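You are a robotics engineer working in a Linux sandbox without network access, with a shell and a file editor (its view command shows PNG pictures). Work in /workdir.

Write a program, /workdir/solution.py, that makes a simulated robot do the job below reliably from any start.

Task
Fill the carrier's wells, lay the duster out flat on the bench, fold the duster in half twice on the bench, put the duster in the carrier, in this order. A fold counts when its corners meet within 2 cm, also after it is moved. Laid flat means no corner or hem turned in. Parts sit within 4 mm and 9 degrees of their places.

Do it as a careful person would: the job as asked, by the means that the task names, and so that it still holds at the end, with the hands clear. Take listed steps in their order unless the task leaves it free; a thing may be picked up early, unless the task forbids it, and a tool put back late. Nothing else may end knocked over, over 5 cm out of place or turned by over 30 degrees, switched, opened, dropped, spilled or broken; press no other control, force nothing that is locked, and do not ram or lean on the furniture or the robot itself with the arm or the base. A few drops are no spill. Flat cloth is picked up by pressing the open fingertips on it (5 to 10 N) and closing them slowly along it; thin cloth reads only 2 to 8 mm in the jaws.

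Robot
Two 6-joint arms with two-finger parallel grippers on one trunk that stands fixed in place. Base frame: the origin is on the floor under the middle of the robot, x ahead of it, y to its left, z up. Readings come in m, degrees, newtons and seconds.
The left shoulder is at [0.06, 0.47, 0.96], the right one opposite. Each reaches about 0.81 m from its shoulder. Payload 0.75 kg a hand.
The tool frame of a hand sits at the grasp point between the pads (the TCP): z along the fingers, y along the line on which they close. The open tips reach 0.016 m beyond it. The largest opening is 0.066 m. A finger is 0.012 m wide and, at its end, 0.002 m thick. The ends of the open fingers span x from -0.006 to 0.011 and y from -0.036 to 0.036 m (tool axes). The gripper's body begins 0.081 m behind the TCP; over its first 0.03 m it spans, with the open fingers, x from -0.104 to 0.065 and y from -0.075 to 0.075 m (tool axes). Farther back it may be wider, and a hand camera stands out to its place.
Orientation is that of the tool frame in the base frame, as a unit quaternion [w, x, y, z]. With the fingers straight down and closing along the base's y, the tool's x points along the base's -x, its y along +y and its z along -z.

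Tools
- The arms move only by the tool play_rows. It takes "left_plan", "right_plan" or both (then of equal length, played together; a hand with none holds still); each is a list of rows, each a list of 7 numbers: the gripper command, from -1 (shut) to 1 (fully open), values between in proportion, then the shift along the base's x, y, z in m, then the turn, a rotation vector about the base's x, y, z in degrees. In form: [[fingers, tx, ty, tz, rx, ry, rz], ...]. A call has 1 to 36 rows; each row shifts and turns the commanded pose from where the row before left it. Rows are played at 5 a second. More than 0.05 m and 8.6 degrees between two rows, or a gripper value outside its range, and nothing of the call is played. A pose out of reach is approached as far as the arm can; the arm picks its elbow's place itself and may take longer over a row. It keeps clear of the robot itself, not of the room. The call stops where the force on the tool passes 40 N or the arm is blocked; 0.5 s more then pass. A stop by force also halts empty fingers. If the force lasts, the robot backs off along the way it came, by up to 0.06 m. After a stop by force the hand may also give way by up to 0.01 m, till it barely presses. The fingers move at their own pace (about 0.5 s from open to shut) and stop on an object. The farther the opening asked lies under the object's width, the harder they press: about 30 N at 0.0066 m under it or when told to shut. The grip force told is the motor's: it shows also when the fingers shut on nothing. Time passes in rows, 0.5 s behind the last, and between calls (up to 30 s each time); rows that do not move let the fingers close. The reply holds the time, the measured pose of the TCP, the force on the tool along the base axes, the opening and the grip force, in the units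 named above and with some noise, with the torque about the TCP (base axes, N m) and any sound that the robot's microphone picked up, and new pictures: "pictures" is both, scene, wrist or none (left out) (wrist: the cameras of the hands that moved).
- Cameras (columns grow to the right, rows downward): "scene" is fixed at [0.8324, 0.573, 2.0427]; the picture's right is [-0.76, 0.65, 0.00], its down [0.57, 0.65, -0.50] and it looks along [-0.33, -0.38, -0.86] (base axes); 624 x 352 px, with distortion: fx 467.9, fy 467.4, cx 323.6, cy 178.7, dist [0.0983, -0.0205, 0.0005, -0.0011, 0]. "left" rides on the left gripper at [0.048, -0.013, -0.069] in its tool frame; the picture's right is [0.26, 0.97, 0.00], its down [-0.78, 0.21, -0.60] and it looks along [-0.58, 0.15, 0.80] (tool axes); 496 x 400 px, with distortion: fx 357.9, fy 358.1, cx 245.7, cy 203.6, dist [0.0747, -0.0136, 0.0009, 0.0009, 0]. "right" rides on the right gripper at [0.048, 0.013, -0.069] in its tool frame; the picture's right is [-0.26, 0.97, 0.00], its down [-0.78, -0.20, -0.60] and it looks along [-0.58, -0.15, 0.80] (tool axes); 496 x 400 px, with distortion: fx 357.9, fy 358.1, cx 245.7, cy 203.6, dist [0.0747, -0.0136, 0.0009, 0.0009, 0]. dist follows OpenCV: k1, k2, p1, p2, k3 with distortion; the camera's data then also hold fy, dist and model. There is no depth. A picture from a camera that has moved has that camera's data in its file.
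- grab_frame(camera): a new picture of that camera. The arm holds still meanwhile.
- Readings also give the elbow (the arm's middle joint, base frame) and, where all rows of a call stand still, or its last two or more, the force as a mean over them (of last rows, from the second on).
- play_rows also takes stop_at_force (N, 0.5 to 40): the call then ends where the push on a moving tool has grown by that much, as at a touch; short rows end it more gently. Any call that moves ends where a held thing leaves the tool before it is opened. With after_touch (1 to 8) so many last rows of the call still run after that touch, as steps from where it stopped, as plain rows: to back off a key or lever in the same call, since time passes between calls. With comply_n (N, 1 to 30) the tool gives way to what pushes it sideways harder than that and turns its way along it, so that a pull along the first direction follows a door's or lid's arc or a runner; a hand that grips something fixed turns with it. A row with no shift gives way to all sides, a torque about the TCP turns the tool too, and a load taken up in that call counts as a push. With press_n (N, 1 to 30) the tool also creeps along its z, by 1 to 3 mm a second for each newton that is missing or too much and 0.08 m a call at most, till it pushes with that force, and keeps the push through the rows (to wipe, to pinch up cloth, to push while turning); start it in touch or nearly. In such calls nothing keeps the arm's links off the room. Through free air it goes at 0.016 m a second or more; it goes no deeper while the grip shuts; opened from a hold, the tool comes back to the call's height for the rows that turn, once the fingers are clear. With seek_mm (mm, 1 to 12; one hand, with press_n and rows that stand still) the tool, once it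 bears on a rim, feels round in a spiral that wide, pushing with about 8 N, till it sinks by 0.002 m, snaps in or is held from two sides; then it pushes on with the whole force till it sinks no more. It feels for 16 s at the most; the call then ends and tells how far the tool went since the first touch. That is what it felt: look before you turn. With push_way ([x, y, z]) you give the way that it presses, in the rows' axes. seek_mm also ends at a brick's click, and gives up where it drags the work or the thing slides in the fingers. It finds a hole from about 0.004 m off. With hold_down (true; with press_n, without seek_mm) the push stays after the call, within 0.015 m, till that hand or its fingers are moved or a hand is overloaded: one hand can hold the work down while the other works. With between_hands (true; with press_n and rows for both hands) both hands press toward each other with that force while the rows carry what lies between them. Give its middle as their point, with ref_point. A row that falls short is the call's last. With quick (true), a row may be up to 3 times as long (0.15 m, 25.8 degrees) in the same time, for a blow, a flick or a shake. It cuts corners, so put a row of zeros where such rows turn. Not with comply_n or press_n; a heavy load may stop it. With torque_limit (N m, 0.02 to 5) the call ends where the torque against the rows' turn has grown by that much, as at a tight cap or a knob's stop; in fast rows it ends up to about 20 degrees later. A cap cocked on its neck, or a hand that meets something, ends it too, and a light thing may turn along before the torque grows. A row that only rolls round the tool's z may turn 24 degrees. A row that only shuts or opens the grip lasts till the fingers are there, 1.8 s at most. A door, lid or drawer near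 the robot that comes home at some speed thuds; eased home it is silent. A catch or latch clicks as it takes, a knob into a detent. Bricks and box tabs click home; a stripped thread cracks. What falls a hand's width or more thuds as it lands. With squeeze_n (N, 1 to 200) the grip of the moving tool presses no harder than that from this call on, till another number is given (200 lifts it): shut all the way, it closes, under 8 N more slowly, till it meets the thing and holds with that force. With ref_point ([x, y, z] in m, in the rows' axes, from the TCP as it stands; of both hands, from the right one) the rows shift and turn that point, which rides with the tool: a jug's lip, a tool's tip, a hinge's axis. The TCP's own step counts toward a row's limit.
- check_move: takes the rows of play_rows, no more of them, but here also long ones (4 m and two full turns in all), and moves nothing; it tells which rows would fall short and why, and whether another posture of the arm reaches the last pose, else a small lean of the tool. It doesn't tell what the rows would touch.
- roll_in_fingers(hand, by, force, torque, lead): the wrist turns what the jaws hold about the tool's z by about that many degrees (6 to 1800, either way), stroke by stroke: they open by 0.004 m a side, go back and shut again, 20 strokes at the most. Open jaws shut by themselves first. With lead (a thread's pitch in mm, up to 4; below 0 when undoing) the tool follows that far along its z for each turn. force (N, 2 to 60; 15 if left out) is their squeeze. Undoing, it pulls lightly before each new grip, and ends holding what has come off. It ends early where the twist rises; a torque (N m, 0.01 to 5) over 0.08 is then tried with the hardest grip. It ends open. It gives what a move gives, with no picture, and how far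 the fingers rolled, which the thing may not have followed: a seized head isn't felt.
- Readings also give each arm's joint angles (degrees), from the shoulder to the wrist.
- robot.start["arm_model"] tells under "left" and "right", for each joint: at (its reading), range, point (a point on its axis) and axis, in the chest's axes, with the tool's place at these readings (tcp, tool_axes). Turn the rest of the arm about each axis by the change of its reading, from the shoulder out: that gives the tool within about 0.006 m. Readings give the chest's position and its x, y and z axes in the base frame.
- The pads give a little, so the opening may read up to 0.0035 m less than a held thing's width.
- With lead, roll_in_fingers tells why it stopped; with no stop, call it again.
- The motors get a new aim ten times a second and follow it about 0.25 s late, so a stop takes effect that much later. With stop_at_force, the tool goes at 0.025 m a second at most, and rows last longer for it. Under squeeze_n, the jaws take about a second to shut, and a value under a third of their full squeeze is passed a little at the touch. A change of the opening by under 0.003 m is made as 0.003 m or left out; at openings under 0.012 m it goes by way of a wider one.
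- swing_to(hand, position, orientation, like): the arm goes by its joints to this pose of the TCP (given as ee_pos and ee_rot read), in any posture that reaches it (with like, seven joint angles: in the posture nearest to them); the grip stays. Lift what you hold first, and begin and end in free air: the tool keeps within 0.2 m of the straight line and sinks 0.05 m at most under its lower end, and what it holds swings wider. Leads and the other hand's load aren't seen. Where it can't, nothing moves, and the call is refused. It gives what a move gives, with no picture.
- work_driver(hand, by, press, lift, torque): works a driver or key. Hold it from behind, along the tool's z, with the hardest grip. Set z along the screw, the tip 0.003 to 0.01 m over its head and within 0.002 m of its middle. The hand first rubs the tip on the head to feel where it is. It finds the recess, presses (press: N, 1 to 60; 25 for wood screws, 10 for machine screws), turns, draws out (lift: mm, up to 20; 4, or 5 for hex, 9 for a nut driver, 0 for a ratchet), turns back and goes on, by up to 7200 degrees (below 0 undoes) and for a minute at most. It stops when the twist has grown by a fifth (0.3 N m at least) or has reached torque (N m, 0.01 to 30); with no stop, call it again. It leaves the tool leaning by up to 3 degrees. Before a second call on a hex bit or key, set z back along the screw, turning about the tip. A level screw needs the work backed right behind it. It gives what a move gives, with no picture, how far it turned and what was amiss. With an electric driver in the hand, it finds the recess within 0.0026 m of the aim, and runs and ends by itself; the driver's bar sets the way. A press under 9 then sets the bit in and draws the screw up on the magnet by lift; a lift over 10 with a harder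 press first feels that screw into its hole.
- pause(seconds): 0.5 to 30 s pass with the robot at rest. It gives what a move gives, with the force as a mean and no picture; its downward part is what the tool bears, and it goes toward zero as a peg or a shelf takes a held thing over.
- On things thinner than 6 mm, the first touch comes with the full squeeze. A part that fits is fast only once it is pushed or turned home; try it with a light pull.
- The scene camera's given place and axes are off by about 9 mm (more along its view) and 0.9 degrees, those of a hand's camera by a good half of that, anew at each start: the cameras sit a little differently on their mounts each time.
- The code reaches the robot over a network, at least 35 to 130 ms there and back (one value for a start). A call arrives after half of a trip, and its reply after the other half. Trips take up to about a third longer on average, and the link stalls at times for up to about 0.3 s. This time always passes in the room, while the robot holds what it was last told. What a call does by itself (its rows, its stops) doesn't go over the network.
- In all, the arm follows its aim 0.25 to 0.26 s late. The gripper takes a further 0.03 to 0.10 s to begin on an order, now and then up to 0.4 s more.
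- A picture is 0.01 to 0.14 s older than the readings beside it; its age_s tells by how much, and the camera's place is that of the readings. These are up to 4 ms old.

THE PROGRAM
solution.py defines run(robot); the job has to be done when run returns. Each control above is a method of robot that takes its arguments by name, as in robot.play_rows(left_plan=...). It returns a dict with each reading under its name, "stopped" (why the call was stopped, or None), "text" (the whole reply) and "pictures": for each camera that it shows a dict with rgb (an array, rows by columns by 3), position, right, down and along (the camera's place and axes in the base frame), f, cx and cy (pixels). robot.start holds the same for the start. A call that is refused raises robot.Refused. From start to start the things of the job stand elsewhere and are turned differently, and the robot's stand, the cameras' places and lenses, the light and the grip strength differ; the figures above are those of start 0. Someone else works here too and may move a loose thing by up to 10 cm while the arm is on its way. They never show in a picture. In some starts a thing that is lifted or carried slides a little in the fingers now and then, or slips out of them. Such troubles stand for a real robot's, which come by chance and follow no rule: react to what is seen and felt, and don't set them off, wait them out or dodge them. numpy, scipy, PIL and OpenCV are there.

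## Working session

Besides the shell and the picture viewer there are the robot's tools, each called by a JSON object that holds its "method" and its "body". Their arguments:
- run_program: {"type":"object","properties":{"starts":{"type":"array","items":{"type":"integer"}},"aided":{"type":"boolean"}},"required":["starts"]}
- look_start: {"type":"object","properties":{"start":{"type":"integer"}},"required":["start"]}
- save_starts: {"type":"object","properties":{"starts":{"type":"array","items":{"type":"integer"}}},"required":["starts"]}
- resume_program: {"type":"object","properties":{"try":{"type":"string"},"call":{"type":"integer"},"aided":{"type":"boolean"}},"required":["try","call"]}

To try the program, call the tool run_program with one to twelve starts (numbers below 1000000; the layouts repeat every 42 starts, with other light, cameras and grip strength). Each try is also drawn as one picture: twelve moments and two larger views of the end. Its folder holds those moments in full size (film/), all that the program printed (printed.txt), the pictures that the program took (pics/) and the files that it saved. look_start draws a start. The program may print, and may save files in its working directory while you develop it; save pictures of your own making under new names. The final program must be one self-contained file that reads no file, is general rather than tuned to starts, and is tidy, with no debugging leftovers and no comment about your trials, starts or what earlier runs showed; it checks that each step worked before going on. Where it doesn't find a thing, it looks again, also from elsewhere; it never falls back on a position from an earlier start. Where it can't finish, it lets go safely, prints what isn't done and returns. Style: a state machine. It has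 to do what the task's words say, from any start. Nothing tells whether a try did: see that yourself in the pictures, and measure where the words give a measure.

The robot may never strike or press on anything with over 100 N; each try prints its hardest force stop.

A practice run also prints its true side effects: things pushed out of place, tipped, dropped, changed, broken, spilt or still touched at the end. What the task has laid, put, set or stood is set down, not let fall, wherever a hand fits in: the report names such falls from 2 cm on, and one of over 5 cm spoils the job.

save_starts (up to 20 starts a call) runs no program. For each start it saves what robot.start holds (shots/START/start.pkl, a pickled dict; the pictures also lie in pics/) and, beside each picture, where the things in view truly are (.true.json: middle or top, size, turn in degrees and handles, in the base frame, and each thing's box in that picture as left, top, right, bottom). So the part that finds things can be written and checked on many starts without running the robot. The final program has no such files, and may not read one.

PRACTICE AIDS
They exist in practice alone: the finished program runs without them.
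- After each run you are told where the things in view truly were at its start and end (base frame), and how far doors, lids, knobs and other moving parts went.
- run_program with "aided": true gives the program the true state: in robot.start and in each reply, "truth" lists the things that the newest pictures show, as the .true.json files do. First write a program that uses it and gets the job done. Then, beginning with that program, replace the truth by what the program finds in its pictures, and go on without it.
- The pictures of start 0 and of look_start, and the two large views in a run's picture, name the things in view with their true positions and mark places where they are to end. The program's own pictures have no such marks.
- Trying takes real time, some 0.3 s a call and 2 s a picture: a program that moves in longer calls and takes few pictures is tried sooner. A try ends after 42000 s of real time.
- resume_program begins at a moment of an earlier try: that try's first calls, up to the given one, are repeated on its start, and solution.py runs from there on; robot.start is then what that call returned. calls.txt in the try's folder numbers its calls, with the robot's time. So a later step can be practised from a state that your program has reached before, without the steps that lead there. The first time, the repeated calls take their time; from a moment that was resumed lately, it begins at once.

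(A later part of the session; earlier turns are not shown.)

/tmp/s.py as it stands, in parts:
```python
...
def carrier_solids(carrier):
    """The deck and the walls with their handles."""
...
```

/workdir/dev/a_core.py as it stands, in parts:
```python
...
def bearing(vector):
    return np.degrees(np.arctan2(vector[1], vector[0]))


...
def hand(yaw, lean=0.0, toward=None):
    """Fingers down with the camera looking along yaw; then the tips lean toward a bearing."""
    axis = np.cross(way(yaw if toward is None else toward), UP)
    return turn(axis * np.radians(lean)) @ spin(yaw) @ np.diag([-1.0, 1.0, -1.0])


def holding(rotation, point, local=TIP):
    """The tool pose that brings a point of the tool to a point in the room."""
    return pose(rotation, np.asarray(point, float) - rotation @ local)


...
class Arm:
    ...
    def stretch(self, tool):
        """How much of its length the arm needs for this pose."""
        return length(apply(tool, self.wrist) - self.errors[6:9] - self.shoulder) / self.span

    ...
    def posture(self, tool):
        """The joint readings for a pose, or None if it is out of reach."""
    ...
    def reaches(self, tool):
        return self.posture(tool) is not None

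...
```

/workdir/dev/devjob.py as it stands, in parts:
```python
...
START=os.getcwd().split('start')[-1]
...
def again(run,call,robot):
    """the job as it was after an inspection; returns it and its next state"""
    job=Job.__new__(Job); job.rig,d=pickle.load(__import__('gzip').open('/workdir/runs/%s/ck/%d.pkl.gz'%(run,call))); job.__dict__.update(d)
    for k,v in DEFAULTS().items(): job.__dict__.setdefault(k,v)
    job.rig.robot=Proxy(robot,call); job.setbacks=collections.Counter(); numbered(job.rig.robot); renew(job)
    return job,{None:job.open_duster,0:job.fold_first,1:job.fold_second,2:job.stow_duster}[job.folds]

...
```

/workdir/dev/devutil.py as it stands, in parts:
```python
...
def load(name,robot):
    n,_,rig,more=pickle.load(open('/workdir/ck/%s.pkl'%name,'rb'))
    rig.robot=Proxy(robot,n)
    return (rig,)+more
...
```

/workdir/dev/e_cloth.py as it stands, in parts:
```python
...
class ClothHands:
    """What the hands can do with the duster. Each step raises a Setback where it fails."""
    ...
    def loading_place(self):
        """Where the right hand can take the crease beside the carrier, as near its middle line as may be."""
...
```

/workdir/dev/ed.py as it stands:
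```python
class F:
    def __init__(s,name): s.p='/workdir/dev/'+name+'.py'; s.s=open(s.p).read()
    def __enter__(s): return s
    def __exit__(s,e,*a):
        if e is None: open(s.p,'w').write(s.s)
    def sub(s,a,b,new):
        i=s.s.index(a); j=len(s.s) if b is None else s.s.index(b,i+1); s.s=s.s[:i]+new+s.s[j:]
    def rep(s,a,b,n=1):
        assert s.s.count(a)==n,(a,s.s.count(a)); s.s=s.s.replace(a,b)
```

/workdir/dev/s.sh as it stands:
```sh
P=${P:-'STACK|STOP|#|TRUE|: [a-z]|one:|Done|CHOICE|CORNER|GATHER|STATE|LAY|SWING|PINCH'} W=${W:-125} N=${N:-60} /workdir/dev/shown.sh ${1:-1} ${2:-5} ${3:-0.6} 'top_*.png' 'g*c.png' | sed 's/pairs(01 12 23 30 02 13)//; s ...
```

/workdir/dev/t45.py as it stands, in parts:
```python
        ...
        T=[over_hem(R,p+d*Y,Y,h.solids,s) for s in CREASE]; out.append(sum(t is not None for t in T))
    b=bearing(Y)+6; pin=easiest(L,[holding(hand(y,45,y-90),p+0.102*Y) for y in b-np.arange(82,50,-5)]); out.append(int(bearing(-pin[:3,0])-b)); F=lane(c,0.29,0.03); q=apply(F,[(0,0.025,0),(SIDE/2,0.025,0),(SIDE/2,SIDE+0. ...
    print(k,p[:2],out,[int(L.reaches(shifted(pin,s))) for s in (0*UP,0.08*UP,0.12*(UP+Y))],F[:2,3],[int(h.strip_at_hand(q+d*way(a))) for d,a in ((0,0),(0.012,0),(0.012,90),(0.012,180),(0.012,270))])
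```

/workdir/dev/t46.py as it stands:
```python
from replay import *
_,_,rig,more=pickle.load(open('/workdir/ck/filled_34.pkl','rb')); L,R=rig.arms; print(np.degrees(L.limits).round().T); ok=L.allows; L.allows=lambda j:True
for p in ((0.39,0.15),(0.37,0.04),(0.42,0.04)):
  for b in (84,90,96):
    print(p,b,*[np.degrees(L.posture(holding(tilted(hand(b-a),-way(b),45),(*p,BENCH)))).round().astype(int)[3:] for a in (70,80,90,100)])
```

```bash
cd /workdir/dev; python3 t46.py 2>&1 | tail -12; cat x_pin.py | head -60; cat /workdir/solution.py; cat shown.sh
```

```text
[[-175. -104.    2. -175. -105. -175.]
 [ 175.   70.  178.  175.  126.  175.]]
(0.39, 0.15) 84 [ 77  43 -25] [ 77  43 -35] [ 77  43 -45] [ 77  43 -55]
(0.39, 0.15) 90 [ 85  39 -28] [ 85  39 -38] [ 85  39 -47] [ 85  39 -57]
(0.39, 0.15) 96 [ 94  36 -31] [ 94  36 -41] [ 94  36 -51] [ 93  36 -60]
(0.37, 0.04) 84 [ 80  36 -13] [ 80  36 -23] [ 79  36 -33] [ 79  36 -43]
(0.37, 0.04) 90 [ 88  32 -16] [ 88  32 -25] [ 88  32 -35] [ 87  32 -45]
(0.37, 0.04) 96 [ 97  28 -19] [ 97  28 -29] [ 97  28 -39] [ 97  27 -49]
(0.42, 0.04) 84 [70 40 -4] [ 70  40 -14] [ 70  40 -24] [ 70  40 -34]
(0.42, 0.04) 90 [76 35 -5] [ 76  35 -15] [ 76  35 -25] [ 76  35 -35]
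(0.42, 0.04) 96 [83 30 -7] [ 83  30 -17] [ 83  30 -27] [ 83  30 -37]
from x_corner import *
def pinned(job,name,style,pin=0.035,lip=0.008,force=7,share=0.5,back=True,pics=True):
    h=job.hands; rig=job.rig; R=rig.right; L=rig.left; q=job.outline.corners(); X=unit(q[1]-q[0]); Y=np.cross(UP,X); park(rig,L)
    p=h.edge_point(R,q[0],X,Y,SIDE/2*share); c0=tcorners(rig)
    T=over_hem(R,p+(LIP-lip)*Y,Y,h.solids,style); C=unit(at_height(T[:3,1],0))
    h.press_on(L,holding(tilted(hand(bearing(C)-90),-C,45),p+(style.opening-lip+pin)*C),0,5)
    h.press_on(R,T,style.opening,force)
    widths=np.r_[np.arange(style.opening,0.006,-0.005),0,0]; P=[pinching(T,Y,style,max(w,0.004)) for w in widths]
    rows=[[float(v) for v in (order(w),*gap(a,b)[3:],*np.degrees(gap(a,b)[:3]))] for w,a,b in zip(widths[1:],P,P[1:])]; k=len(rows)-5
    if pics: rig.take(rig.robot.play_rows(right_plan=rows[:k],press_n=force,push_way=DOWN)); R.grip=rows[k-1][0]; crop(rig,R)
    rig.take(rig.robot.play_rows(right_plan=rows[k*pics:],press_n=force,push_way=DOWN)); R.grip=-1.0
    if rig.reply['stopped']: rig.set_grip(R,0)
    if pics: crop(rig,R)
    c1=tcorners(rig); w1=R.width
    rig.move({L:[shifted(L.tool,UP*0.02),backed(shifted(L.tool,UP*0.02),0.12)]},speed=0.1)
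    rig.move({R:shifted(R.tool,UP*0.025)},speed=0.08); h.holds[R]=Hold(T,outward=bearing(-Y)-bearing(T[:3,1])+90)
    h.carry_edge(R,p,Y,[(0.06,0.06,15),(-0.005,0.062,15)],speed=0.07); crop(rig,R); w=R.width; c2=tcorners(rig)
    rel=lambda c:(((c-c0)[:3]-(c-c0)[3])@Y*1e3).round().astype(int)
    print('STACK',name,'w %.1f %.1f push %.0f'%(w1*1e3,w*1e3,(c1-c0)[3]@Y*1e3),rel(c1),'drag %.0f'%((c2-c0)[3]@Y*1e3),rel(c2))
    if not back: return
    h.carry_edge(R,p,Y,[(0.01,0.04,5)],speed=0.07); rig.set_grip(R,0.05); h.carry_edge(R,p,Y,[(0.0,0.05,0),(-0.03,0.07,0)]); h.holds.clear(); park(rig,R)
    c=tcorners(rig); d=c0[3]-c[3]; a=q[2:].mean(0)-d-0.04*Y
    h.slide(L,[aloft(L,at_height(s,BENCH),hand(bearing(-Y))) for s in (a,a+d)],0.066); stack(rig,'back')
def shut(rig,R,T,Y,style,force=7,step=0.005):
    widths=np.r_[np.arange(style.opening,0.006,-step),0,0]; P=[pinching(T,Y,style,max(w,0.004)) for w in widths]
    rows=[[float(v) for v in (order(w),*gap(a,b)[3:],*np.degrees(gap(a,b)[:3]))] for w,a,b in zip(widths[1:],P,P[1:])]
    rig.take(rig.robot.play_rows(right_plan=rows,press_n=force,push_way=DOWN)); R.grip=-1.0
    if rig.reply['stopped']: rig.set_grip(R,0)
def worked(job,styles,pin=0.1,lip=0.008,share=0.5,stop=True):
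    h=job.hands; rig=job.rig; R=rig.right; L=rig.left; q=job.outline.corners(); X=unit(q[1]-q[0]); Y=np.cross(UP,X); park(rig,L)
    p=h.edge_point(R,q[0],X,Y,SIDE/2*share); c0=tcorners(rig); rel=lambda c:(((c-c0)[:3]-(c-c0)[3])@Y*1e3).round().astype(int)
    h.press_on(L,holding(tilted(hand(bearing(Y)-85),-Y,45),p+pin*Y),0,5)
    for style in styles:
        T=over_hem(R,p+(LIP-lip)*Y,Y,h.solids,style); C=unit(at_height(T[:3,1],0)); h.press_on(R,T,style.opening,7); crop(rig,R); shut(rig,R,T,Y,style); W=[R.width]
        if W[-1]>0.005:
            S=R.tool; rig.play({R:[tilt(S,UP,a) for a in (7,12,5,-2,-9,-4,0)]}); W.append(R.width)
        if W[-1]>0.005:
            rig.set_grip(R,0.016); rig.set_grip(R,0); W.append(R.width)
        if W[-1]>0.005:
            S=R.tool; rig.play({R:[shifted(S,UP*a) for a in (0.005,0.01,0.01,0.003)]}); W.append(R.width)
        print('STACK',tuple(style),(np.array(W)*1e3).round(1),rel(tcorners(rig))); crop(rig,R)
        if W[-1]<=0.005 and stop or style is styles[-1]: break
        rig.play({R:[shifted(pinching(T,Y,style,w),UP*0.006) for w in np.linspace(0.01,style.opening,5)]},{R:order(np.linspace(0.01,style.opening,5))})
    rig.move({L:[shifted(L.tool,UP*0.02),backed(shifted(L.tool,UP*0.02),0.12)]},speed=0.1)
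    rig.move({R:shifted(R.tool,UP*0.025)},speed=0.08); h.holds[R]=Hold(T,outward=bearing(-Y)-bearing(T[:3,1])+90)
    h.carry_edge(R,p,Y,[(0.06,0.06,15),(-0.005,0.062,15)],speed=0.07); crop(rig,R); c2=tcorners(rig)
    print('STACK w %.1f'%(R.width*1e3),'drag %.0f'%((c2-c0)[3]@Y*1e3),rel(c2))
import sys; sys.path.insert(0,'/workdir/dev')
from devjob import *
@guarded
def run(robot):
    job,st=again('152_start34',303,robot); job.patience=job.rig.reply['time']+230; job.run(st)
#!/bin/bash
# usage: shown.sh n cols scale globs...   (the n newest runs)
cd /workdir; n=$1; c=$2; s=$3; shift 3; f=""
for d in $(ls -dtr runs/*_start* | tail -$n); do echo "== $d"; cut -c1-${W:-200} $d/log.txt | grep -E "${P:-.}" | tail -${N:-40}
for g in "$@"; do case $g in last:*) IFS=: read _ k p <<<"$g"; f="$f $(ls $d/pics/*$p.png 2>/dev/null | tail -$k)";; first:*) IFS=: read _ j k p <<<"$g"; f="$f $(ls $d/pics/*$p.png 2>/dev/null | tail -n +$j | head -$k)";; *) f="$f $(ls $d/$g 2>/dev/null)";; esac; done; done
if [ -n "${f// /}" ]; then python3 dev/mp.py $c $s $f; else python3 -c "import cv2,numpy as np; cv2.imwrite('/workdir/dev/v.png',np.zeros((8,8,3),np.uint8))"; fi
```

```bash
cd /workdir/dev; cat > t47.py <<'E'
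from replay import *
lay=pickle.load(open('/workdir/ck/layouts.pkl','rb'))
_,_,rig,more=pickle.load(open('/workdir/ck/filled_34.pkl','rb'))
h=ClothHands(rig); L,R=rig.arms; print(type(L).twist, L.twist)
for k in (0,20,13,3):
    c=lay[k]; h.carrier,h.solids=c,carrier_solids(c); p=h.loading_place(); Y=c[:3,1]
    for db in (-6,6):
        b=bearing(Y)+db; out=[]
        for y in b-np.arange(82,50,-10):
            T=holding(hand(y,45,y-90),p+0.102*Y); ok=L.reaches(T); L.allows=lambda j:True; j=L.posture(T); del L.allows
            out.append((ok,round(L.stretch(T),2),None if j is None else np.degrees(j).round().astype(int).tolist()))
        print(k,p[:2],int(b),out)
E
python3 t47.py 2>&1 | tail -12
```

```text
<property object at 0x7fb2205e1120> 2.007128639793479
0 [0.3936 0.0473] 89 [(True, np.float64(0.59), [28, 37, 119, 97, 35, -52]), (True, np.float64(0.55), [31, 35, 124, 115, 31, -60]), (False, np.float64(0.53), [35, 34, 128, 136, 28, -69]), (False, np.float64(0.51), [39, 33, 130, 159, 27, -80])]
0 [0.3936 0.0473] 101 [(False, np.float64(0.55), [32, 35, 125, 119, 30, -62]), (False, np.float64(0.53), [35, 34, 128, 140, 28, -72]), (False, np.float64(0.51), [40, 33, 130, 163, 27, -82]), (False, np.float64(0.51), [45, 33, 131, 7, -28, 88])]
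20 [0.3815 0.028 ] 90 [(True, np.float64(0.58), [32, 36, 120, 103, 33, -54]), (False, np.float64(0.55), [35, 35, 125, 122, 29, -63]), (False, np.float64(0.53), [39, 34, 128, 144, 27, -73]), (False, np.float64(0.52), [44, 33, 129, -12, -27, 96])]
20 [0.3815 0.028 ] 102 [(False, np.float64(0.55), [36, 34, 125, 126, 29, -65]), (False, np.float64(0.53), [40, 34, 128, 149, 26, -75]), (False, np.float64(0.52), [45, 33, 130, -7, -27, 94]), (False, np.float64(0.52), [50, 33, 129, -164, 26, 263])]
13 [ 0.3869 -0.06  ] 86 [(True, np.float64(0.7), [40, 43, 103, 90, 30, -35]), (True, np.float64(0.67), [43, 41, 108, 108, 23, -43]), (False, np.float64(0.65), [47, 40, 111, 133, 18, -57]), (False, np.float64(0.64), [51, 39, 112, -14, -16, 100])]
13 [ 0.3869 -0.06  ] 98 [(True, np.float64(0.66), [44, 41, 108, 112, 22, -45]), (False, np.float64(0.64), [48, 40, 111, 139, 17, -61]), (False, np.float64(0.64), [51, 39, 112, -6, -16, 95]), (False, np.float64(0.64), [55, 39, 112, -150, 16, 250])]
3 [ 0.3648 -0.0601] 79 [(True, np.float64(0.71), [40, 44, 101, 83, 34, -33]), (True, np.float64(0.67), [42, 42, 106, 98, 27, -39]), (False, np.float64(0.65), [45, 40, 110, 118, 21, -49]), (False, np.float64(0.63), [49, 39, 113, 146, 17, -66])]
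3 [ 0.3648 -0.0601] 91 [(True, np.float64(0.67), [43, 41, 107, 101, 26, -41]), (False, np.float64(0.65), [46, 40, 111, 123, 20, -52]), (False, np.float64(0.63), [50, 39, 113, 153, 16, -71]), (False, np.float64(0.63), [54, 39, 114, 8, -17, 85])]
```

```bash
cd /workdir/dev; cat > /tmp/e.py <<'E'
from ed import F
with F('e_cloth') as f:
    f.rep("bearing(inward) - np.arange(82, 50, -5)","bearing(inward) - np.arange(88, 120, 5)",1)
E
PYTHONPATH=. python3 /tmp/e.py; sed -i 's/np.arange(82,50,-5)/np.arange(88,120,5)/' t45.py; python3 t45.py 2>&1 | tail -12
cat > ../solution.py <<'E'
import sys; sys.path.insert(0,'/workdir/dev')
from devjob import *
@guarded
def run(robot):
    job,st=again(*{'21':('141_start21',410),'13':('138_start13',327)}[START],robot); job.patience=job.rig.reply['time']+100; job.run(st)
E
```

```text
0 [0.3936 0.0473] [8, 8, 8, -88] [1, 1, 1] [0.29   0.0521] [1, 1, 1, 1, 1]
8 [0.3963 0.0578] [0, 8, 8, -88] [1, 1, 1] [0.29   0.0493] [1, 1, 1, 1, 1]
21 [0.3893 0.0618] [0, 8, 8, -88] [1, 1, 1] [0.29   0.0529] [1, 1, 1, 1, 1]
32 [0.4113 0.0476] [0, 8, 8, -88] [1, 1, 1] [0.2907 0.042 ] [1, 1, 1, 1, 1]
20 [0.3815 0.028 ] [8, 8, 8, -88] [1, 1, 1] [0.29   0.0366] [1, 1, 1, 1, 1]
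23 [0.4003 0.0268] [8, 8, 8, -88] [1, 1, 1] [0.2906 0.0294] [1, 1, 1, 1, 1]
12 [0.3663 0.0206] [8, 8, 8, -88] [1, 1, 1] [0.2909 0.0269] [1, 1, 1, 1, 1]
15 [ 0.3624 -0.0127] [8, 8, 8, -88] [1, 1, 1] [0.2938 0.0256] [1, 1, 1, 1, 1]
13 [ 0.3869 -0.06  ] [8, 8, 8, -88] [1, 1, 1] [ 0.29   -0.0157] [1, 1, 1, 1, 1]
3 [ 0.3648 -0.0601] [8, 8, 8, -88] [1, 1, 1] [0.2998 0.019 ] [1, 1, 1, 1, 1]
10 [ 0.3669 -0.0601] [8, 8, 8, -88] [1, 1, 1] [0.3017 0.0245] [1, 1, 1, 1, 1]
34 [ 0.419 -0.06 ] [8, 8, 8, -88] [1, 1, 1] [ 0.3012 -0.0117] [1, 1, 1, 1, 1]
```

{"method": "resume_program", "body": {"try": "141_start21", "call": 409, "aided": true}}

```text
start 21: the program ran to its end; ended at 858 s after 66 calls; force stops 0; side effects: none; picture: runs/154_start21/film.png
truly, at the start (base frame, m): screen spray middle [0.56, -0.301, 0.796], turned -95.0 degrees; contact cleaner middle [0.571, -0.172, 0.791], turned -95.0 degrees; dusting brush middle [0.582, -0.047, 0.784], turned -95.0 degrees; heat paste middle [0.554, -0.366, 0.767], turned -95.0 degrees; solder dispenser middle [0.565, -0.237, 0.775], turned -95.0 degrees; fuse pack middle [0.576, -0.107, 0.77], turned -95.0 degrees; duster middle [0.501, 0.265, 0.761], its own corners [[0.476, 0.273, 0.741], [0.418, 0.207, 0.761], [0.625, 0.231, 0.741], [0.544, 0.368, 0.742]], 24% lying open; carrier top [0.38, -0.115, 0.744], turned -93.0 degrees; folded blue t-shirt middle [0.426, -0.588, 0.769], turned -92.0 degrees; folded blue t-shirt middle [0.432, -0.595, 0.749], turned -95.0 degrees
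truly, at the end (base frame, m): screen spray middle [0.436, -0.264, 0.796], turned -59.0 degrees; contact cleaner middle [0.433, -0.327, 0.791], turned -110.0 degrees; dusting brush middle [0.369, -0.26, 0.784], turned -148.0 degrees; heat paste middle [0.365, -0.323, 0.767], turned -100.0 degrees; solder dispenser middle [0.298, -0.257, 0.775], turned -78.0 degrees; fuse pack middle [0.294, -0.318, 0.77], turned -94.0 degrees; duster middle [0.366, -0.089, 0.748], its own corners [[0.293, -0.002, 0.748], [0.292, 0.0, 0.756], [0.276, -0.03, 0.749], [0.292, -0.003, 0.745]], 28% lying open; bench top [0.568, -0.111, 0.74], turned -93.0 degrees; carrier top [0.373, -0.116, 0.744], turned -94.0 degrees; folded blue t-shirt middle [0.426, -0.588, 0.769], turned -92.0 degrees; blue plug middle [0.347, 0.689, 0.746], turned -93.0 degrees; blue lead middle [0.477, 0.68, 0.743]; white plug middle [0.347, 0.744, 0.746], turned -93.0 degrees; white lead middle [0.481, 0.734, 0.743]; yellow plug middle [0.359, 0.798, 0.746], turned -93.0 degrees; house-call carrier middle [0.369, -0.18, 0.757], turned -94.0 degrees
```

```bash
cd /workdir; dev/s.sh 1 4 0.7
```

```text
== runs/154_start21
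420 TRUE open 0.27 top 0.757 [6 8 5 3 5 8] z [2 3 5 1]
421 STACK seen max 8 xy 8 [317 231 1] rel [2 2 1] [2 8 2] [-2 1 4]
423 STATE folds 2 t=771
433 TRUE open 0.26 top 0.757 [6 8 5 3 5 8] z [2 3 5 1]
434 STACK seen max 8 xy 8 [313 234 1] rel [2 2 1] [1 8 2] [-2 1 4]
436 STATE folds 2 t=788
446 TRUE open 0.26 top 0.757 [6 9 5 4 6 9] z [2 3 5 1]
447 STACK seen max 9 xy 9 [313 234 1] rel [2 3 1] [1 9 2] [-3 1 4]
449 STATE folds 2 t=806
462 PINCH r t=831 lean 30 w 10.9 
468 PINCH r t=840 lean 35 w 4.5 
472 STACK taken max 21 xy 21 [315 237 1] rel [2 2 2] [1 8 3] [ -8 -11 4]
476 Not done: the duster is not in the carrier.
```

View /workdir/dev/v.png

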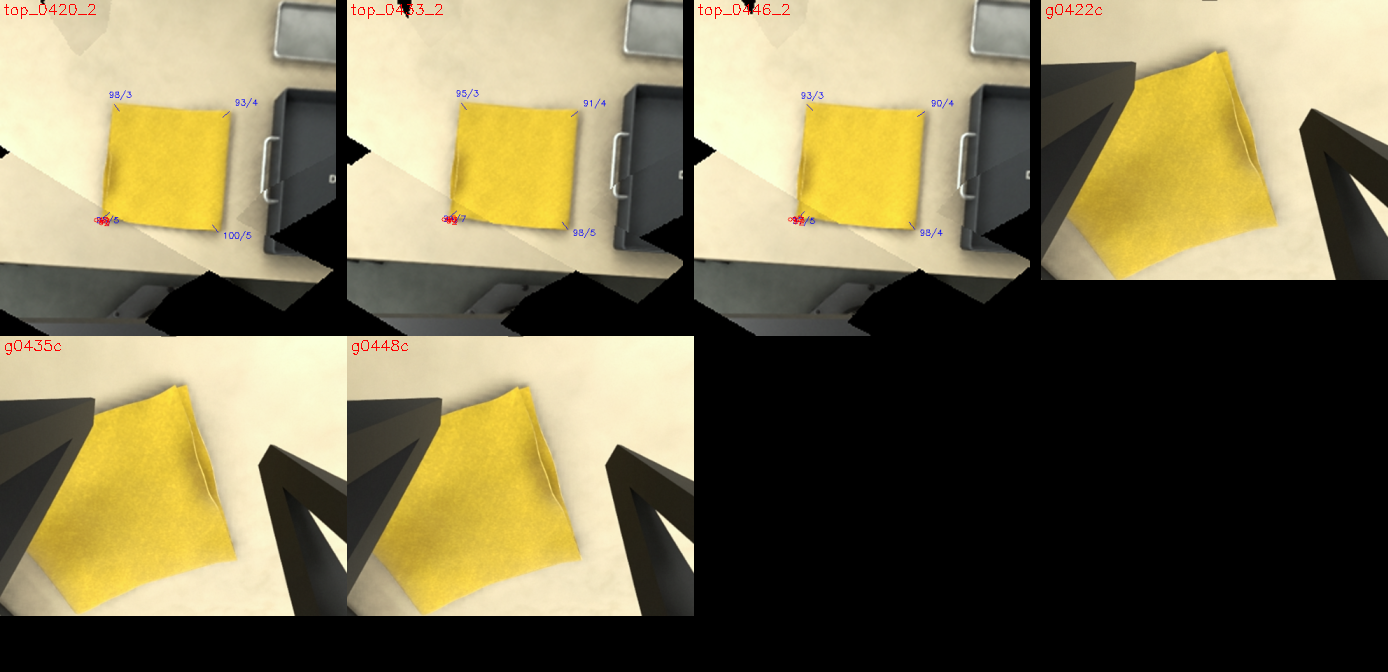

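```bash
cd /workdir; grep -il -E "scoop|shovel|spade" -r dev runs/*/solution.py 2>/dev/null | head -20; ls dev dev/old | tr '\n' ' '; ls runs/154_start21 runs/154_start21/film; cat runs/154_start21/log.txt | tail -22 | cut -c1-170
```

```text
dev/f_flat.py
dev/__pycache__/f_flat.cpython-313.pyc
runs/035_start1/solution.py
runs/039_start1/solution.py
dev: __pycache__ a_core.py b_sight.py build.py c_parts.py cal.pkl cal2.pkl crop.py d_setup.py devjob.py devutil.py e_cloth.py ed.py f_flat.py g_job.py geo.py head.txt lib0.py m0.png m1.png m2.png m3.png mont.py moved.py mp.py oc.py old replay.py rings.py s.sh sc.py show.sh shown.sh sol_cloth.py sol_parts.py sol_whole.py t1.py t10.py t11.py t12.py t13.py t14.py t15.py t16.py t17.py t18.py t19.py t2.py t20.py t21.py t3.py t30.py t31.py t32.py t33.py t34.py t35.py t36.py t37.py t38.py t4.py t40.py t41.py t42.py t43.py t44.py t45.py t46.py t47.py t5.py t6.py t7.py t8.py t9.py tab.py v.png v2.png vc.py vw.py x_cloth.py x_cloth_old.py x_corner.py x_crease.py x_fold.py x_modes.py x_pack.py x_parts.py x_pin.py x_pinch.py x_strip.py x_swing.py  dev/old: e_cloth_151.py e_cloth_c10.py e_cloth_c11a.py e_cloth_c8.py e_cloth_v1.py e_cloth_v2.py e_cloth_v3.py g_job_151.py g_job_c10.py g_job_c11a.py g_job_c8.py g_job_v1.py solution_147.py runs/154_start21:
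calls.txt
ck
film
film.png
g0422c.png
g0435c.png
g0448c.png
log.txt
outl
pics
printed.txt
solution.py
top_0420_2.png
top_0433_2.png
top_0446_2.png
views

runs/154_start21/film:
00_752s.png
01_752s.png
02_768s.png
03_768s.png
04_786s.png
05_786s.png
06_803s.png
07_803s.png
08_845s.png
09_845s.png
10_858s.png
11_858s.png
420    TRUE open 0.27 top 0.757 pairs(01 12 23 30 02 13) [6. 8. 5. 3. 5. 8.] z [2. 3. 5. 1.]
421 STACK seen max 8 xy 8 [317 231   1] rel [2 2 1] [2 8 2] [-2  1  4]
423 STATE folds 2 t=771
428    SLID l t=779 tip [0.388 0.089 0.744] lean 1 str 0.82 F [ 4.7 -5.   4.1] w 65.6 miss [-2.  2. -4.] 
433    SHAPE area 0.0295 sides [172. 171. 167. 174.] corners [-5. -2. -3. -4.] strays [-2. -1. -3. -3.] [2. 4. 3. 3.] at [0.2958 0.0637]
433    TRUE open 0.26 top 0.757 pairs(01 12 23 30 02 13) [6. 8. 5. 3. 5. 8.] z [2. 3. 5. 1.]
434 STACK seen max 8 xy 8 [313 234   1] rel [2 2 1] [1 8 2] [-2  1  4]
436 STATE folds 2 t=788
441    SLID l t=796 tip [0.385 0.091 0.744] lean 0 str 0.82 F [-4.6  5.7  5.3] w 65.9 miss [ 0.  1. -4.] 
446    SHAPE area 0.0295 sides [173. 170. 167. 176.] corners [-5. -0. -3. -5.] strays [-2. -2. -4. -3.] [2. 4. 3. 3.] at [0.2959 0.0634]
446    TRUE open 0.26 top 0.757 pairs(01 12 23 30 02 13) [6. 9. 5. 4. 6. 9.] z [2. 3. 5. 1.]
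447 STACK seen max 9 xy 9 [313 234   1] rel [2 3 1] [1 9 2] [-3  1  4]
449 STATE folds 2 t=806
452    EDGE 0.0070 0.0025
462    PINCH r t=831 tip [0.386 0.104 0.747] lean 30 str 0.92 F [-3.5 -7.4  3.9] w 10.9  
468    PINCH r t=840 tip [0.388 0.084 0.751] lean 35 str 0.90 F [-2.1 -6.6  8.1] w 4.5  
470    carried r t=844 tip [0.386 0.083 0.77 ] lean 34 str 0.90 F [ 0.4  1.2 -2.9] w 2.2 miss [2. 0. 7.] 
471    carried r t=845 tip [0.391 0.111 0.805] lean 40 str 0.92 F [-2.1 -6.8  2. ] w 2.2 miss [-1. -2. -3.] 
472 STACK taken max 21 xy 21 [315 237   1] rel [2 2 2] [1 8 3] [ -8 -11   4]
473    carried r t=850 tip [ 0.369 -0.159  0.774] lean 30 str 0.60 F [ 3.4  3.1 -3.4] w 2.2 miss [ -1.  -1. -13.] 
475    carried r t=855 tip [ 0.367 -0.184  0.864] lean 33 str 0.67 F [ 0.   0.8 -3.3] w 36.2 miss [-0. -2.  1.] 
476 Not done: the duster is not in the carrier.
```

View /workdir/runs/154_start21/film.png

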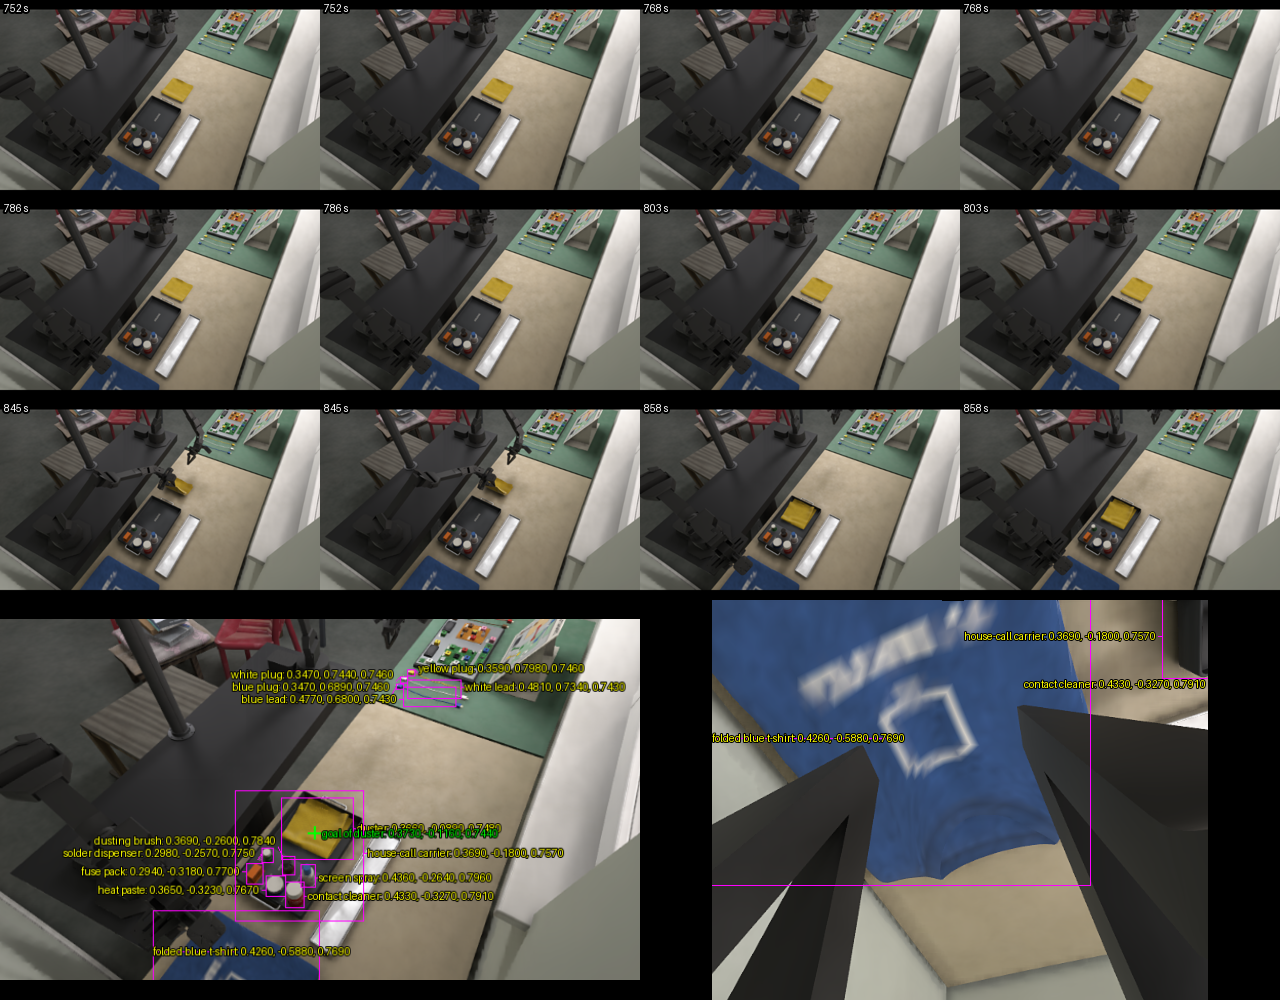

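```bash
cd /workdir; grep -n -i -B2 -A22 "def scoop" dev/f_flat.py | head -60; grep -i -E "scoop" runs/039_start1/solution.py | head; tail -12 runs/039_start1/log.txt | cut -c1-160; cat dev/d_setup.py; grep -n -A22 "def hand_points" dev/*.py | grep -v old | cut -d- -f3- | head -40; grep -n -A12 "def clearance" dev/c_parts.py; grep -n -A12 "def carrier_solids" dev/c_parts.py;  grep -n "def crop" -A2 dev/x_*.py
```

```text
94-def lower_tip(rot,w):
95-    s=-np.sign(rot[2,1]); return TIP+np.array([0,s*(w/2+0.002),0])
96:def scoop(rig,arm,p,a,yaw,lean,w,force,depth=0.025,tag=''):
97-    rot=hand(yaw,lean,bearing(a)); loc=lower_tip(rot,w); s=at_height(p-a*0.015,BENCH)
98-    T=holding(rot,s,loc); print('reach',arm.reaches(T),arm.stretch(T))
99-    rig.move({arm:[shifted(T,UP*0.08),shifted(T,UP*0.03)]},grips={arm:G(w)}); rig.move({arm:shifted(T,UP*0.006)},speed=0.06)
100-    rig.play({arm:[None]*6},press_n=force,push_way=[0,0,-1]); print('down',apply(arm.tool,loc),arm.force)
101-    n=int((0.015+depth)/0.004)
102-    rig.take(rig.robot.play_rows(**{arm.side+'_plan':[[G(w),*map(float,a*0.004),0,0,0]]*n},press_n=force,push_way=[0,0,-1])); print('slid',apply(arm.tool,loc),arm.force)
103-    corners(rig,'slid'); rig.look(arm)
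104-    return rot,apply(arm.tool,loc)
105-def edge_pinch(rig,arm,p,u,d,force=7,margin=0.008,follow=1.0,lead=0.003,tip=0.0,rise=0.0):
106-    """p on the hem, u inward; inner finger d inside"""
107-    w=d+margin; q=at_height(p+u*(d-w/2),BENCH)
108-    T=astride(arm,q,bearing(u),0); T=tilt(T,np.cross(u,UP),tip)
109-    rig.move({arm:[shifted(T,UP*0.08),shifted(T,UP*0.045)]},grips={arm:G(w)})
110-    rig.move({arm:shifted(T,UP*0.025)},speed=0.08); rig.move({arm:shifted(T,UP*0.008)},speed=0.06)
111-    rig.play({arm:[None]*6},press_n=force,push_way=[0,0,-1]); print('  down: inner at %.4f z %.4f'%((arm.tip-p)@u+arm.width/2,arm.tip[2]),arm.force)
112-    ws=np.r_[np.arange(w-0.005,0.006,-0.005),0,0]; ss=-np.diff(np.r_[w,np.maximum(ws,0.004)])/2*follow; ss[0]+=lead
113-    rig.take(rig.robot.play_rows(**{arm.side+'_plan':[[float(G(x)),*map(float,u*s),0,0,0] for x,s in zip(ws,ss)]},press_n=force,push_way=[0,0,-1])); arm.grip=-1.
114-    if rig.reply['stopped']: rig.set_grip(arm,0)
115-    print('  shut: inner at %.4f w %.4f'%((arm.tip-p)@u+arm.width/2,arm.width),arm.force)
116-    arm.inward=wrap(bearing(u)-yaw_of(arm)); arm.anchor=arm.tip
117-def shot(rig,arm,name): cv2.imwrite('g%s.png'%name,np.uint8(rig.look(arm).rgb[...,::-1]))
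118-def pat(rig,arm,p,closing,w=0.03,force=5):
    rot,q=scoop(rig,L,p,-b,ya,61,0.056,5,0.032)
yaw -7.366668372911931 -9.211026540816652
[True, True, True, False]
over #172 open 0.51 top 0.761 own [[0.329, 0.295, 0.75], [0.297, -0.025, 0.753], [0.294, -0.029, 0.747], [0.326, 0.297, 0.741]] {}
False 1.1117383124270404
   #174 ['left hand out of reach, approached as far as the arm can: row 1 (row 1: joint 2 at its end (1 is at the shoulder); short by 0.008 m and 1.0 degrees)']
down #175 open 0.51 top 0.761 own [[0.329, 0.295, 0.75], [0.297, -0.025, 0.753], [0.294, -0.029, 0.747], [0.326, 0.297, 0.741]] {}
down #175 t=297.8 tip [0.3534 0.0328 0.7891] F [-4.2  8.4  0.2] w 0.0 None
open #178 open 0.51 top 0.761 own [[0.329, 0.295, 0.75], [0.297, -0.025, 0.753], [0.294, -0.029, 0.747], [0.326, 0.297, 0.741]] {}
   #180 ['left hand out of reach, approached as far as the arm can: row 2 (row 2: joint 2 at its end (1 is at the shoulder); short by 0.007 m and 1.0 degrees)']
2 area 0.0566 #187 open 0.51 top 0.758 own [[0.329, 0.296, 0.749], [0.297, -0.028, 0.748], [0.294, -0.03, 0.747], [0.326, 0.297, 0.741]] {}
[0.326 0.328 0.004 0.009 0.326 0.329]
CHECKPOINT fold2_1 187
from a_core import *


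# ---------------------------------------------------------------- getting ready

def park(rig, *arms):
    """Take the hands up, then back beside the shoulders."""
    goals = {}
    for arm in arms:
        side = np.sign(arm.shoulder[1])
        rest = pose(hand(10 * side), (arm.shoulder[0] + 0.27, arm.shoulder[1] + 0.06 * side, BENCH + 0.27))
        lifted = shifted(arm.tool, UP * max(0.0, BENCH + 0.2 - arm.tool[2, 3]))
        while arm.stretch(lifted) > 0.97:
            lifted = shifted(lifted, -0.01 * way(arm.toward(lifted[:3, 3])))
        if length(gap(arm.tool, rest)[3:]) > 0.02:
            goals[arm] = [lifted, rest]
    if goals:
        rig.move(goals, speed=0.2)


def viewpoint(arm, point, distance, yaw=0.0, lean=0.0, sway=0.0, floor=BENCH + 0.15, spot=(0.0, -0.1)):
    """A pose within reach that shows the point, as near as may be to the one asked for."""
    toward = arm.toward(point)
    for more in range(0, 70, 4):
        for sign in (1, -1):
            for farther in (0.0, 0.04, 0.08, 0.12, 0.18):
                rotation = turn(way(toward) * np.radians(sway)) @ hand(toward + yaw, lean + sign * more, toward)
                tool = arm.aiming(rotation, point, distance + farther, spot)
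                if tool[2, 3] > floor and rotation[2, 2] < -0.6 and arm.reaches(tool):
                    return tool
    raise Setback("no pose shows that place")


def calibrate_fingers(rig, calibration, arm):
    """Find the camera's place on the hand, from the fingertips against the bare bench."""
    side = np.sign(arm.shoulder[1])
    for x, y, yaw in ((0.55, 0.1, 0), (0.56, 0.25, -20), (0.5, 0.0, -40), (0.5, 0.4, 0), (0.55, 0.0, 20)):
        place = (x, y * side + (0.0 if side > 0 else -0.2), BENCH + 0.19)
        tool = pose(hand(arm.toward(place) + yaw * side, 12), place)
        if arm.reaches(tool):
            rig.move({arm: tool}, speed=0.2)
            if calibration.add_fingertips(arm, rig.look(arm)):
                return
    raise Setback("the fingertips are not seen")


def guess_carrier(rig):
    """Roughly where the carrier stands: from the scene camera, else from the right hand's."""
    low, high = (0.15, -0.8), (0.85, 0.5)
    carrier, score = search_carrier(rig.look_scene(), low, high, range(-180, 180, 4))
    if score > 8:
        return carrier
    for x, y in ((0.4, -0.35), (0.4, -0.15), (0.4, -0.55), (0.6, -0.35), (0.6, -0.1), (0.4, 0.05)):
        rig.move({rig.right: viewpoint(rig.right, (x, y, BENCH), 0.42, lean=-15)}, speed=0.2)
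        carrier, score = search_carrier(rig.look(rig.right), low, high, range(-180, 180, 4))
        if score > 9.5:
            return carrier
    raise Setback("the carrier is not found")


def calibrate_arm(rig, calibration, arm, carrier, angles):
    """Look at the wells' rings from several sides."""
    seen = 0
    for distance, yaw, lean, sway in angles:
        if calibration.place is not None:
            carrier = calibration.carrier
        middle, heading = apply(carrier, WELLS_MIDDLE), bearing(carrier[:3, 0])
        rig.move({arm: viewpoint(arm, middle, distance, yaw, lean, sway, spot=(0.0, -0.15))}, speed=0.2)
        seen += calibration.add_rings(arm, rig.look(arm), middle - 0.22, middle + 0.22, heading + np.arange(-12, 13, 4))
    if seen < 3:
        raise Setback("the wells' rings are not seen")


RIGHT_ANGLES = ((0.32, -10, -15, 0), (0.26, -70, -10, 15), (0.26, -20, 20, -15), (0.26, 40, -5, -12),
                (0.24, 0, -30, 10), (0.25, -35, 5, 25), (0.24, -10, 0, 0))
LEFT_ANGLES = ((0.32, 0, 0, 0), (0.32, -35, 0, 0), (0.32, 30, 0, 0), (0.36, 0, 15, 20), (0.3, -10, 10, -20))
dev/c_parts.py:11:def hand_points(opening):
    """Points on the fingers, the camera and the front of the gripper's body, in the tool frame."""
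    fingers = [(x, side * y, TIP[2] - back) for back in np.arange(0, 0.1, 0.008) for side in (1, -1)
               for x in np.linspace(-0.004 - 0.313 * back, 0.01 + 0.222 * back, 4)
               for y in np.linspace(opening / 2, opening / 2 + 0.003 + 0.37 * back, 3)]
    body = [(x, y, -0.081) for x in np.linspace(-0.104, 0.065, 12) for y in np.linspace(-0.075, 0.075, 11)
            if abs(x) < 0.05 or abs(y) < 0.035]
    camera = [(x, y, -0.066) for x in (0.035, 0.05, 0.065) for y in (-0.03, -0.015, 0, 0.015, 0.03)]
    return np.array(fingers + body + camera)


def solid(part, margin=0.0):
    """An obstacle: the frame of its foot, its half sizes and the radius by which its plan is rounded."""
    half = part.points.max(0) * ([0, 0, 0.5] if part.round else [1, 1, 0.5]) + UP * margin / 4
    return part.frame, half, part.radius * part.round + margin


def carrier_solids(carrier):
    """The deck and the walls with their handles."""
    boxes = [((0, -0.112), (0.112, 0.068, DECK / 2))]
    for side in (1, -1):
        boxes += [((side * 0.11, 0), (0.003, 0.18, 0.016)), ((0, side * 0.178), (0.112, 0.003, 0.016)),
                  ((0, side * 0.188), (0.055, 0.013, 0.017))]
37:def clearance(points, solids):
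38-    least = points[:, 2].min() - BENCH
39-    for frame, half, radius in solids:
40-        beyond = abs(apply(inverse(frame), points) - UP * half[2]) - half
41-        sideways = length(np.maximum(beyond[:, :2], 0)) + np.minimum(beyond[:, :2].max(1), 0) - radius
42-        least = min(least, np.maximum(sideways, beyond[:, 2]).min())
43-    return least
44-
45-
46-def backed(tool, distance):
47-    return shifted(tool, -distance * tool[:3, 2])
48-
49-
28:def carrier_solids(carrier):
29-    """The deck and the walls with their handles."""
30-    boxes = [((0, -0.112), (0.112, 0.068, DECK / 2))]
31-    for side in (1, -1):
32-        boxes += [((side * 0.11, 0), (0.003, 0.18, 0.016)), ((0, side * 0.178), (0.112, 0.003, 0.016)),
33-                  ((0, side * 0.188), (0.055, 0.013, 0.017))]
34-    return [(carrier @ pose(position=(x, y, 0)), np.array(half), 0.0) for (x, y), half in boxes]
35-
36-
37-def clearance(points, solids):
38-    least = points[:, 2].min() - BENCH
39-    for frame, half, radius in solids:
40-        beyond = abs(apply(inverse(frame), points) - UP * half[2]) - half
dev/x_corner.py:21:def crop(rig,arm): cv2.imwrite('g%04dc.png'%rig.robot.n,np.uint8(np.clip(rig.look(arm).rgb[30:290,80:420,::-1],0,255)))
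dev/x_corner.py-22-def watch(job,name,style,pin=None,lip=0.008,force=7,R=None,aside=0):
dev/x_corner.py-23-    h=job.hands; rig=job.rig; R=R or rig.right; L=rig.other(R); park(rig,L); p=tcorners(rig).mean(0)
--
dev/x_pinch.py:3:def crop(rig,arm,name):
dev/x_pinch.py-4-    p=rig.reply['pictures'][arm.side]['rgb']; cv2.imwrite('g%03d%s.png'%(rig.robot.n,name),np.uint8(p[110:360,100:400,::-1]))
dev/x_pinch.py-5-def trial(job,arm,tip,other,bite=0.028,gape=0.036,tl=4,follow=1.0,lead=0.003,force=7,along=0.018,step=0.005,pics=True,home=None):
```

```bash
cd /workdir; cat runs/035_start1/solution.py | tail -16 | cut -c1-220; tail -22 runs/035_start1/log.txt | cut -c1-150; grep -n -B1 -A6 "reach" runs/039_start1/log.txt | head -14 | cut -c1-170
```

```text
import sys; sys.path.insert(0,'/workdir/dev')
from f_flat import *
def run(robot):
    quiet()
    rig,cal,o=load('fold1_1',robot); L=rig.left; R=rig.right; C=cal.carrier
    for lean,w,f,back in ((60,0.05,5,0.09),(50,0.03,8,0.11),(64,0.066,10,0.07),(35,0.03,8,0.09)):
        c,d=corners(rig,'before'); b=unit(at_height(c[3]-c[2],0)); a=np.cross(b,UP)
        p=at_height(c[3],BENCH)-a*back-[0.003,0.006,0]
        rot,q=scoop(rig,L,p,-b,bearing(a),lean,w,f)
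        rig.move({L:shifted(L.tool,UP*0.015)},speed=0.05); rig.look(L); corners(rig,'raised')
        rig.move({L:[shifted(L.tool,b*0.05+UP*0.02),shifted(L.tool,b*0.05+UP*0.08)]})
down [0.4446 0.2767 0.7401] [-6.25  1.99  7.3 ]
slid [0.4419 0.2394 0.7407] [-4.2  3.1  4. ]
slid #157 open 0.49 top 0.761 own [[0.48, 0.259, 0.748], [0.454, -0.063, 0.744], [0.509, -0.068, 0.741], [0.528, 0.252, 0.741]] {}
raised #161 open 0.48 top 0.768 own [[0.478, 0.26, 0.758], [0.454, -0.063, 0.744], [0.509, -0.068, 0.741], [0.526, 0.254, 0.741]] {}
before #163 open 0.49 top 0.76 own [[0.476, 0.263, 0.747], [0.454, -0.063, 0.744], [0.509, -0.068, 0.741], [0.53, 0.254, 0.741]] {}
reach True 0.6338068731313307
down [0.4171 0.2707 0.7402] [-7.74  3.22 11.49]
slid [0.4168 0.24   0.7401] [-13.   12.4  19. ]
slid #168 open 0.49 top 0.763 own [[0.473, 0.261, 0.749], [0.454, -0.063, 0.744], [0.509, -0.069, 0.741], [0.525, 0.255, 0.741]] {}
raised #172 open 0.49 top 0.768 own [[0.471, 0.262, 0.753], [0.454, -0.063, 0.744], [0.509, -0.069, 0.741], [0.527, 0.254, 0.741]] {}
before #174 open 0.5 top 0.761 own [[0.473, 0.263, 0.747], [0.454, -0.063, 0.744], [0.509, -0.069, 0.741], [0.529, 0.254, 0.741]] {}
reach True 0.703757699048451
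down [0.4577 0.2699 0.7397] [-8.18  2.87 11.58]
slid [0.4692 0.2554 0.7402] [-4.   8.4  8.5]
slid #179 open 0.5 top 0.761 own [[0.474, 0.263, 0.747], [0.454, -0.063, 0.744], [0.509, -0.069, 0.741], [0.529, 0.254, 0.741]] {}
raised #183 open 0.49 top 0.775 own [[0.473, 0.259, 0.766], [0.454, -0.063, 0.744], [0.509, -0.069, 0.741], [0.51, 0.255, 0.741]] {}
before #185 open 0.5 top 0.761 own [[0.472, 0.263, 0.749], [0.454, -0.063, 0.744], [0.509, -0.069, 0.741], [0.524, 0.256, 0.741]] {}
reach True 0.6524803094272532
down [0.4309 0.2693 0.7408] [-7.9   3.77 10.95]
slid [0.4308 0.2395 0.7408] [-16.5  14.1  24.4]
slid #190 open 0.49 top 0.764 own [[0.47, 0.259, 0.753], [0.454, -0.063, 0.744], [0.509, -0.069, 0.741], [0.521, 0.254, 0.741]] {}
raised #194 open 0.49 top 0.768 own [[0.468, 0.254, 0.758], [0.455, -0.069, 0.744], [0.51, -0.074, 0.741], [0.517, 0.251, 0.741]] {}
1-[0.3267 0.2912 0.74  ] [ 0.2887 -0.0348  0.74  ] [0.4907 0.2772 0.74  ] [ 0.4487 -0.0628  0.74  ]
2:reach True 0.6419797201989973
3-down [0.411  0.299  0.7401] [-5.55  2.45  8.24]
4-slid [0.4128 0.261  0.7406] [-1.8  7.   7.8]
5-slid #159 open 0.49 top 0.761 own [[0.335, 0.295, 0.748], [0.297, -0.025, 0.753], [0.294, -0.029, 0.747], [0.334, 0.297, 0.745]] {}
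6-shut #162 t=281.0 tip [0.4015 0.242  0.7668] F [ 3.84 -0.07 -1.18] w 0.0 None
7-shut #164 open 0.49 top 0.768 own [[0.344, 0.294, 0.746], [0.297, -0.025, 0.753], [0.294, -0.029, 0.747], [0.335, 0.296, 0.745]] {}
8-dragged #165 t=284.0 tip [0.4241 0.3827 0.8212] F [-0.3  0.  -3.4] w 0.0 None
--
15-False 1.1117383124270404
16:   #174 ['left hand out of reach, approached as far as the arm can: row 1 (row 1: joint 2 at its end (1 is at the shoulder); short by 0.008 m and 1.0 degrees)']
17-down #175 open 0.51 top 0.761 own [[0.329, 0.295, 0.75], [0.297, -0.025, 0.753], [0.294, -0.029, 0.747], [0.326, 0.297, 0.741]] {}
18-down #175 t=297.8 tip [0.3534 0.0328 0.7891] F [-4.2  8.4  0.2] w 0.0 None
19-open #178 open 0.51 top 0.761 own [[0.329, 0.295, 0.75], [0.297, -0.025, 0.753], [0.294, -0.029, 0.747], [0.326, 0.297, 0.741]] {}
```

```bash
cd /workdir; for m in x_pack x_modes x_crease x_corner x_pin; do echo "== $m: $(grep -l "from $m" runs/*/solution.py | cut -d/ -f2 | tr '\n' ' ')"; grep "^def " dev/$m.py | cut -c1-170; done; grep -l -E "middle|centre" runs/1[0-4]*/solution.py | cut -d/ -f2 | tr '\n' ' '
```

```text
== x_pack: 106_start13 107_start13 108_start13 109_start13 110_start13 111_start13 112_start13 113_start13 114_start13 115_start13 116_start13 117_start13 118_start13 119_start13 120_start13 121_start13 122_start13 123_start13 124_start13 125_start13 126_start13 127_start13 128_start13 129_start13 130_start13 131_start13 132_start13 133_start13 134_start13 137_start13 
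def rel(rig,say,arm):
def trial(job,k,arm,tl=0,follow=1.0,force=7,bite=0.028,gape=0.04,share=0.5):
def pinned(job,k,pin=0.042,deep=0.022,back=0.004,lean=50,opening=0.04,share=0.5,wide=0.05,force=6):
def near_take(job,follow,gape=0.056,side=0.06,tl=3,lean=30,k=0):
def crease_take(job,follow,gape=0.06,tl=3,share=0.5):
def rock_take(job,arm,dh,cap,lean,gape=0.06,follow=1.0,ch=0,drag=0.035,force=7):
def rock_setup(job):
== x_modes: 075_start13 
def take_mode(rig,arm,tip,other,modes):
def hem2(rig,holds,kinds,frame,span,legs,y0,speed=0.2):
def cycle(job,modes,tag):
== x_crease: 142_start21 143_start21 144_start21 145_start21 146_start21 
def tilt_of(arm,inward): T=arm.tool; return np.degrees(np.arcsin(T[2,1]*np.sign(T[:3,1]@inward)))
def probe(job):
def trial(job,name,e,dh0,dh1,cap,gape=0.06,force=7,lip=0.008,share=0.5,arm=None,back=True):
== x_corner: 148_start21 149_start21 
def turn_packet(job):
def corner_trial(job,name,style,lip=0.008,into=True,force=7,pics=True,R=None):
def crop(rig,arm): cv2.imwrite('g%04dc.png'%rig.robot.n,np.uint8(np.clip(rig.look(arm).rgb[30:290,80:420,::-1],0,255)))
def watch(job,name,style,pin=None,lip=0.008,force=7,R=None,aside=0):
== x_pin: 080_start13 081_start13 082_start13 083_start13 090_start13 150_start21 151_start21 
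def pinned(job,name,style,pin=0.035,lip=0.008,force=7,share=0.5,back=True,pics=True):
def shut(rig,R,T,Y,style,force=7,step=0.005):
def worked(job,styles,pin=0.1,lip=0.008,share=0.5,stop=True):
140_start13 147_start34 
```

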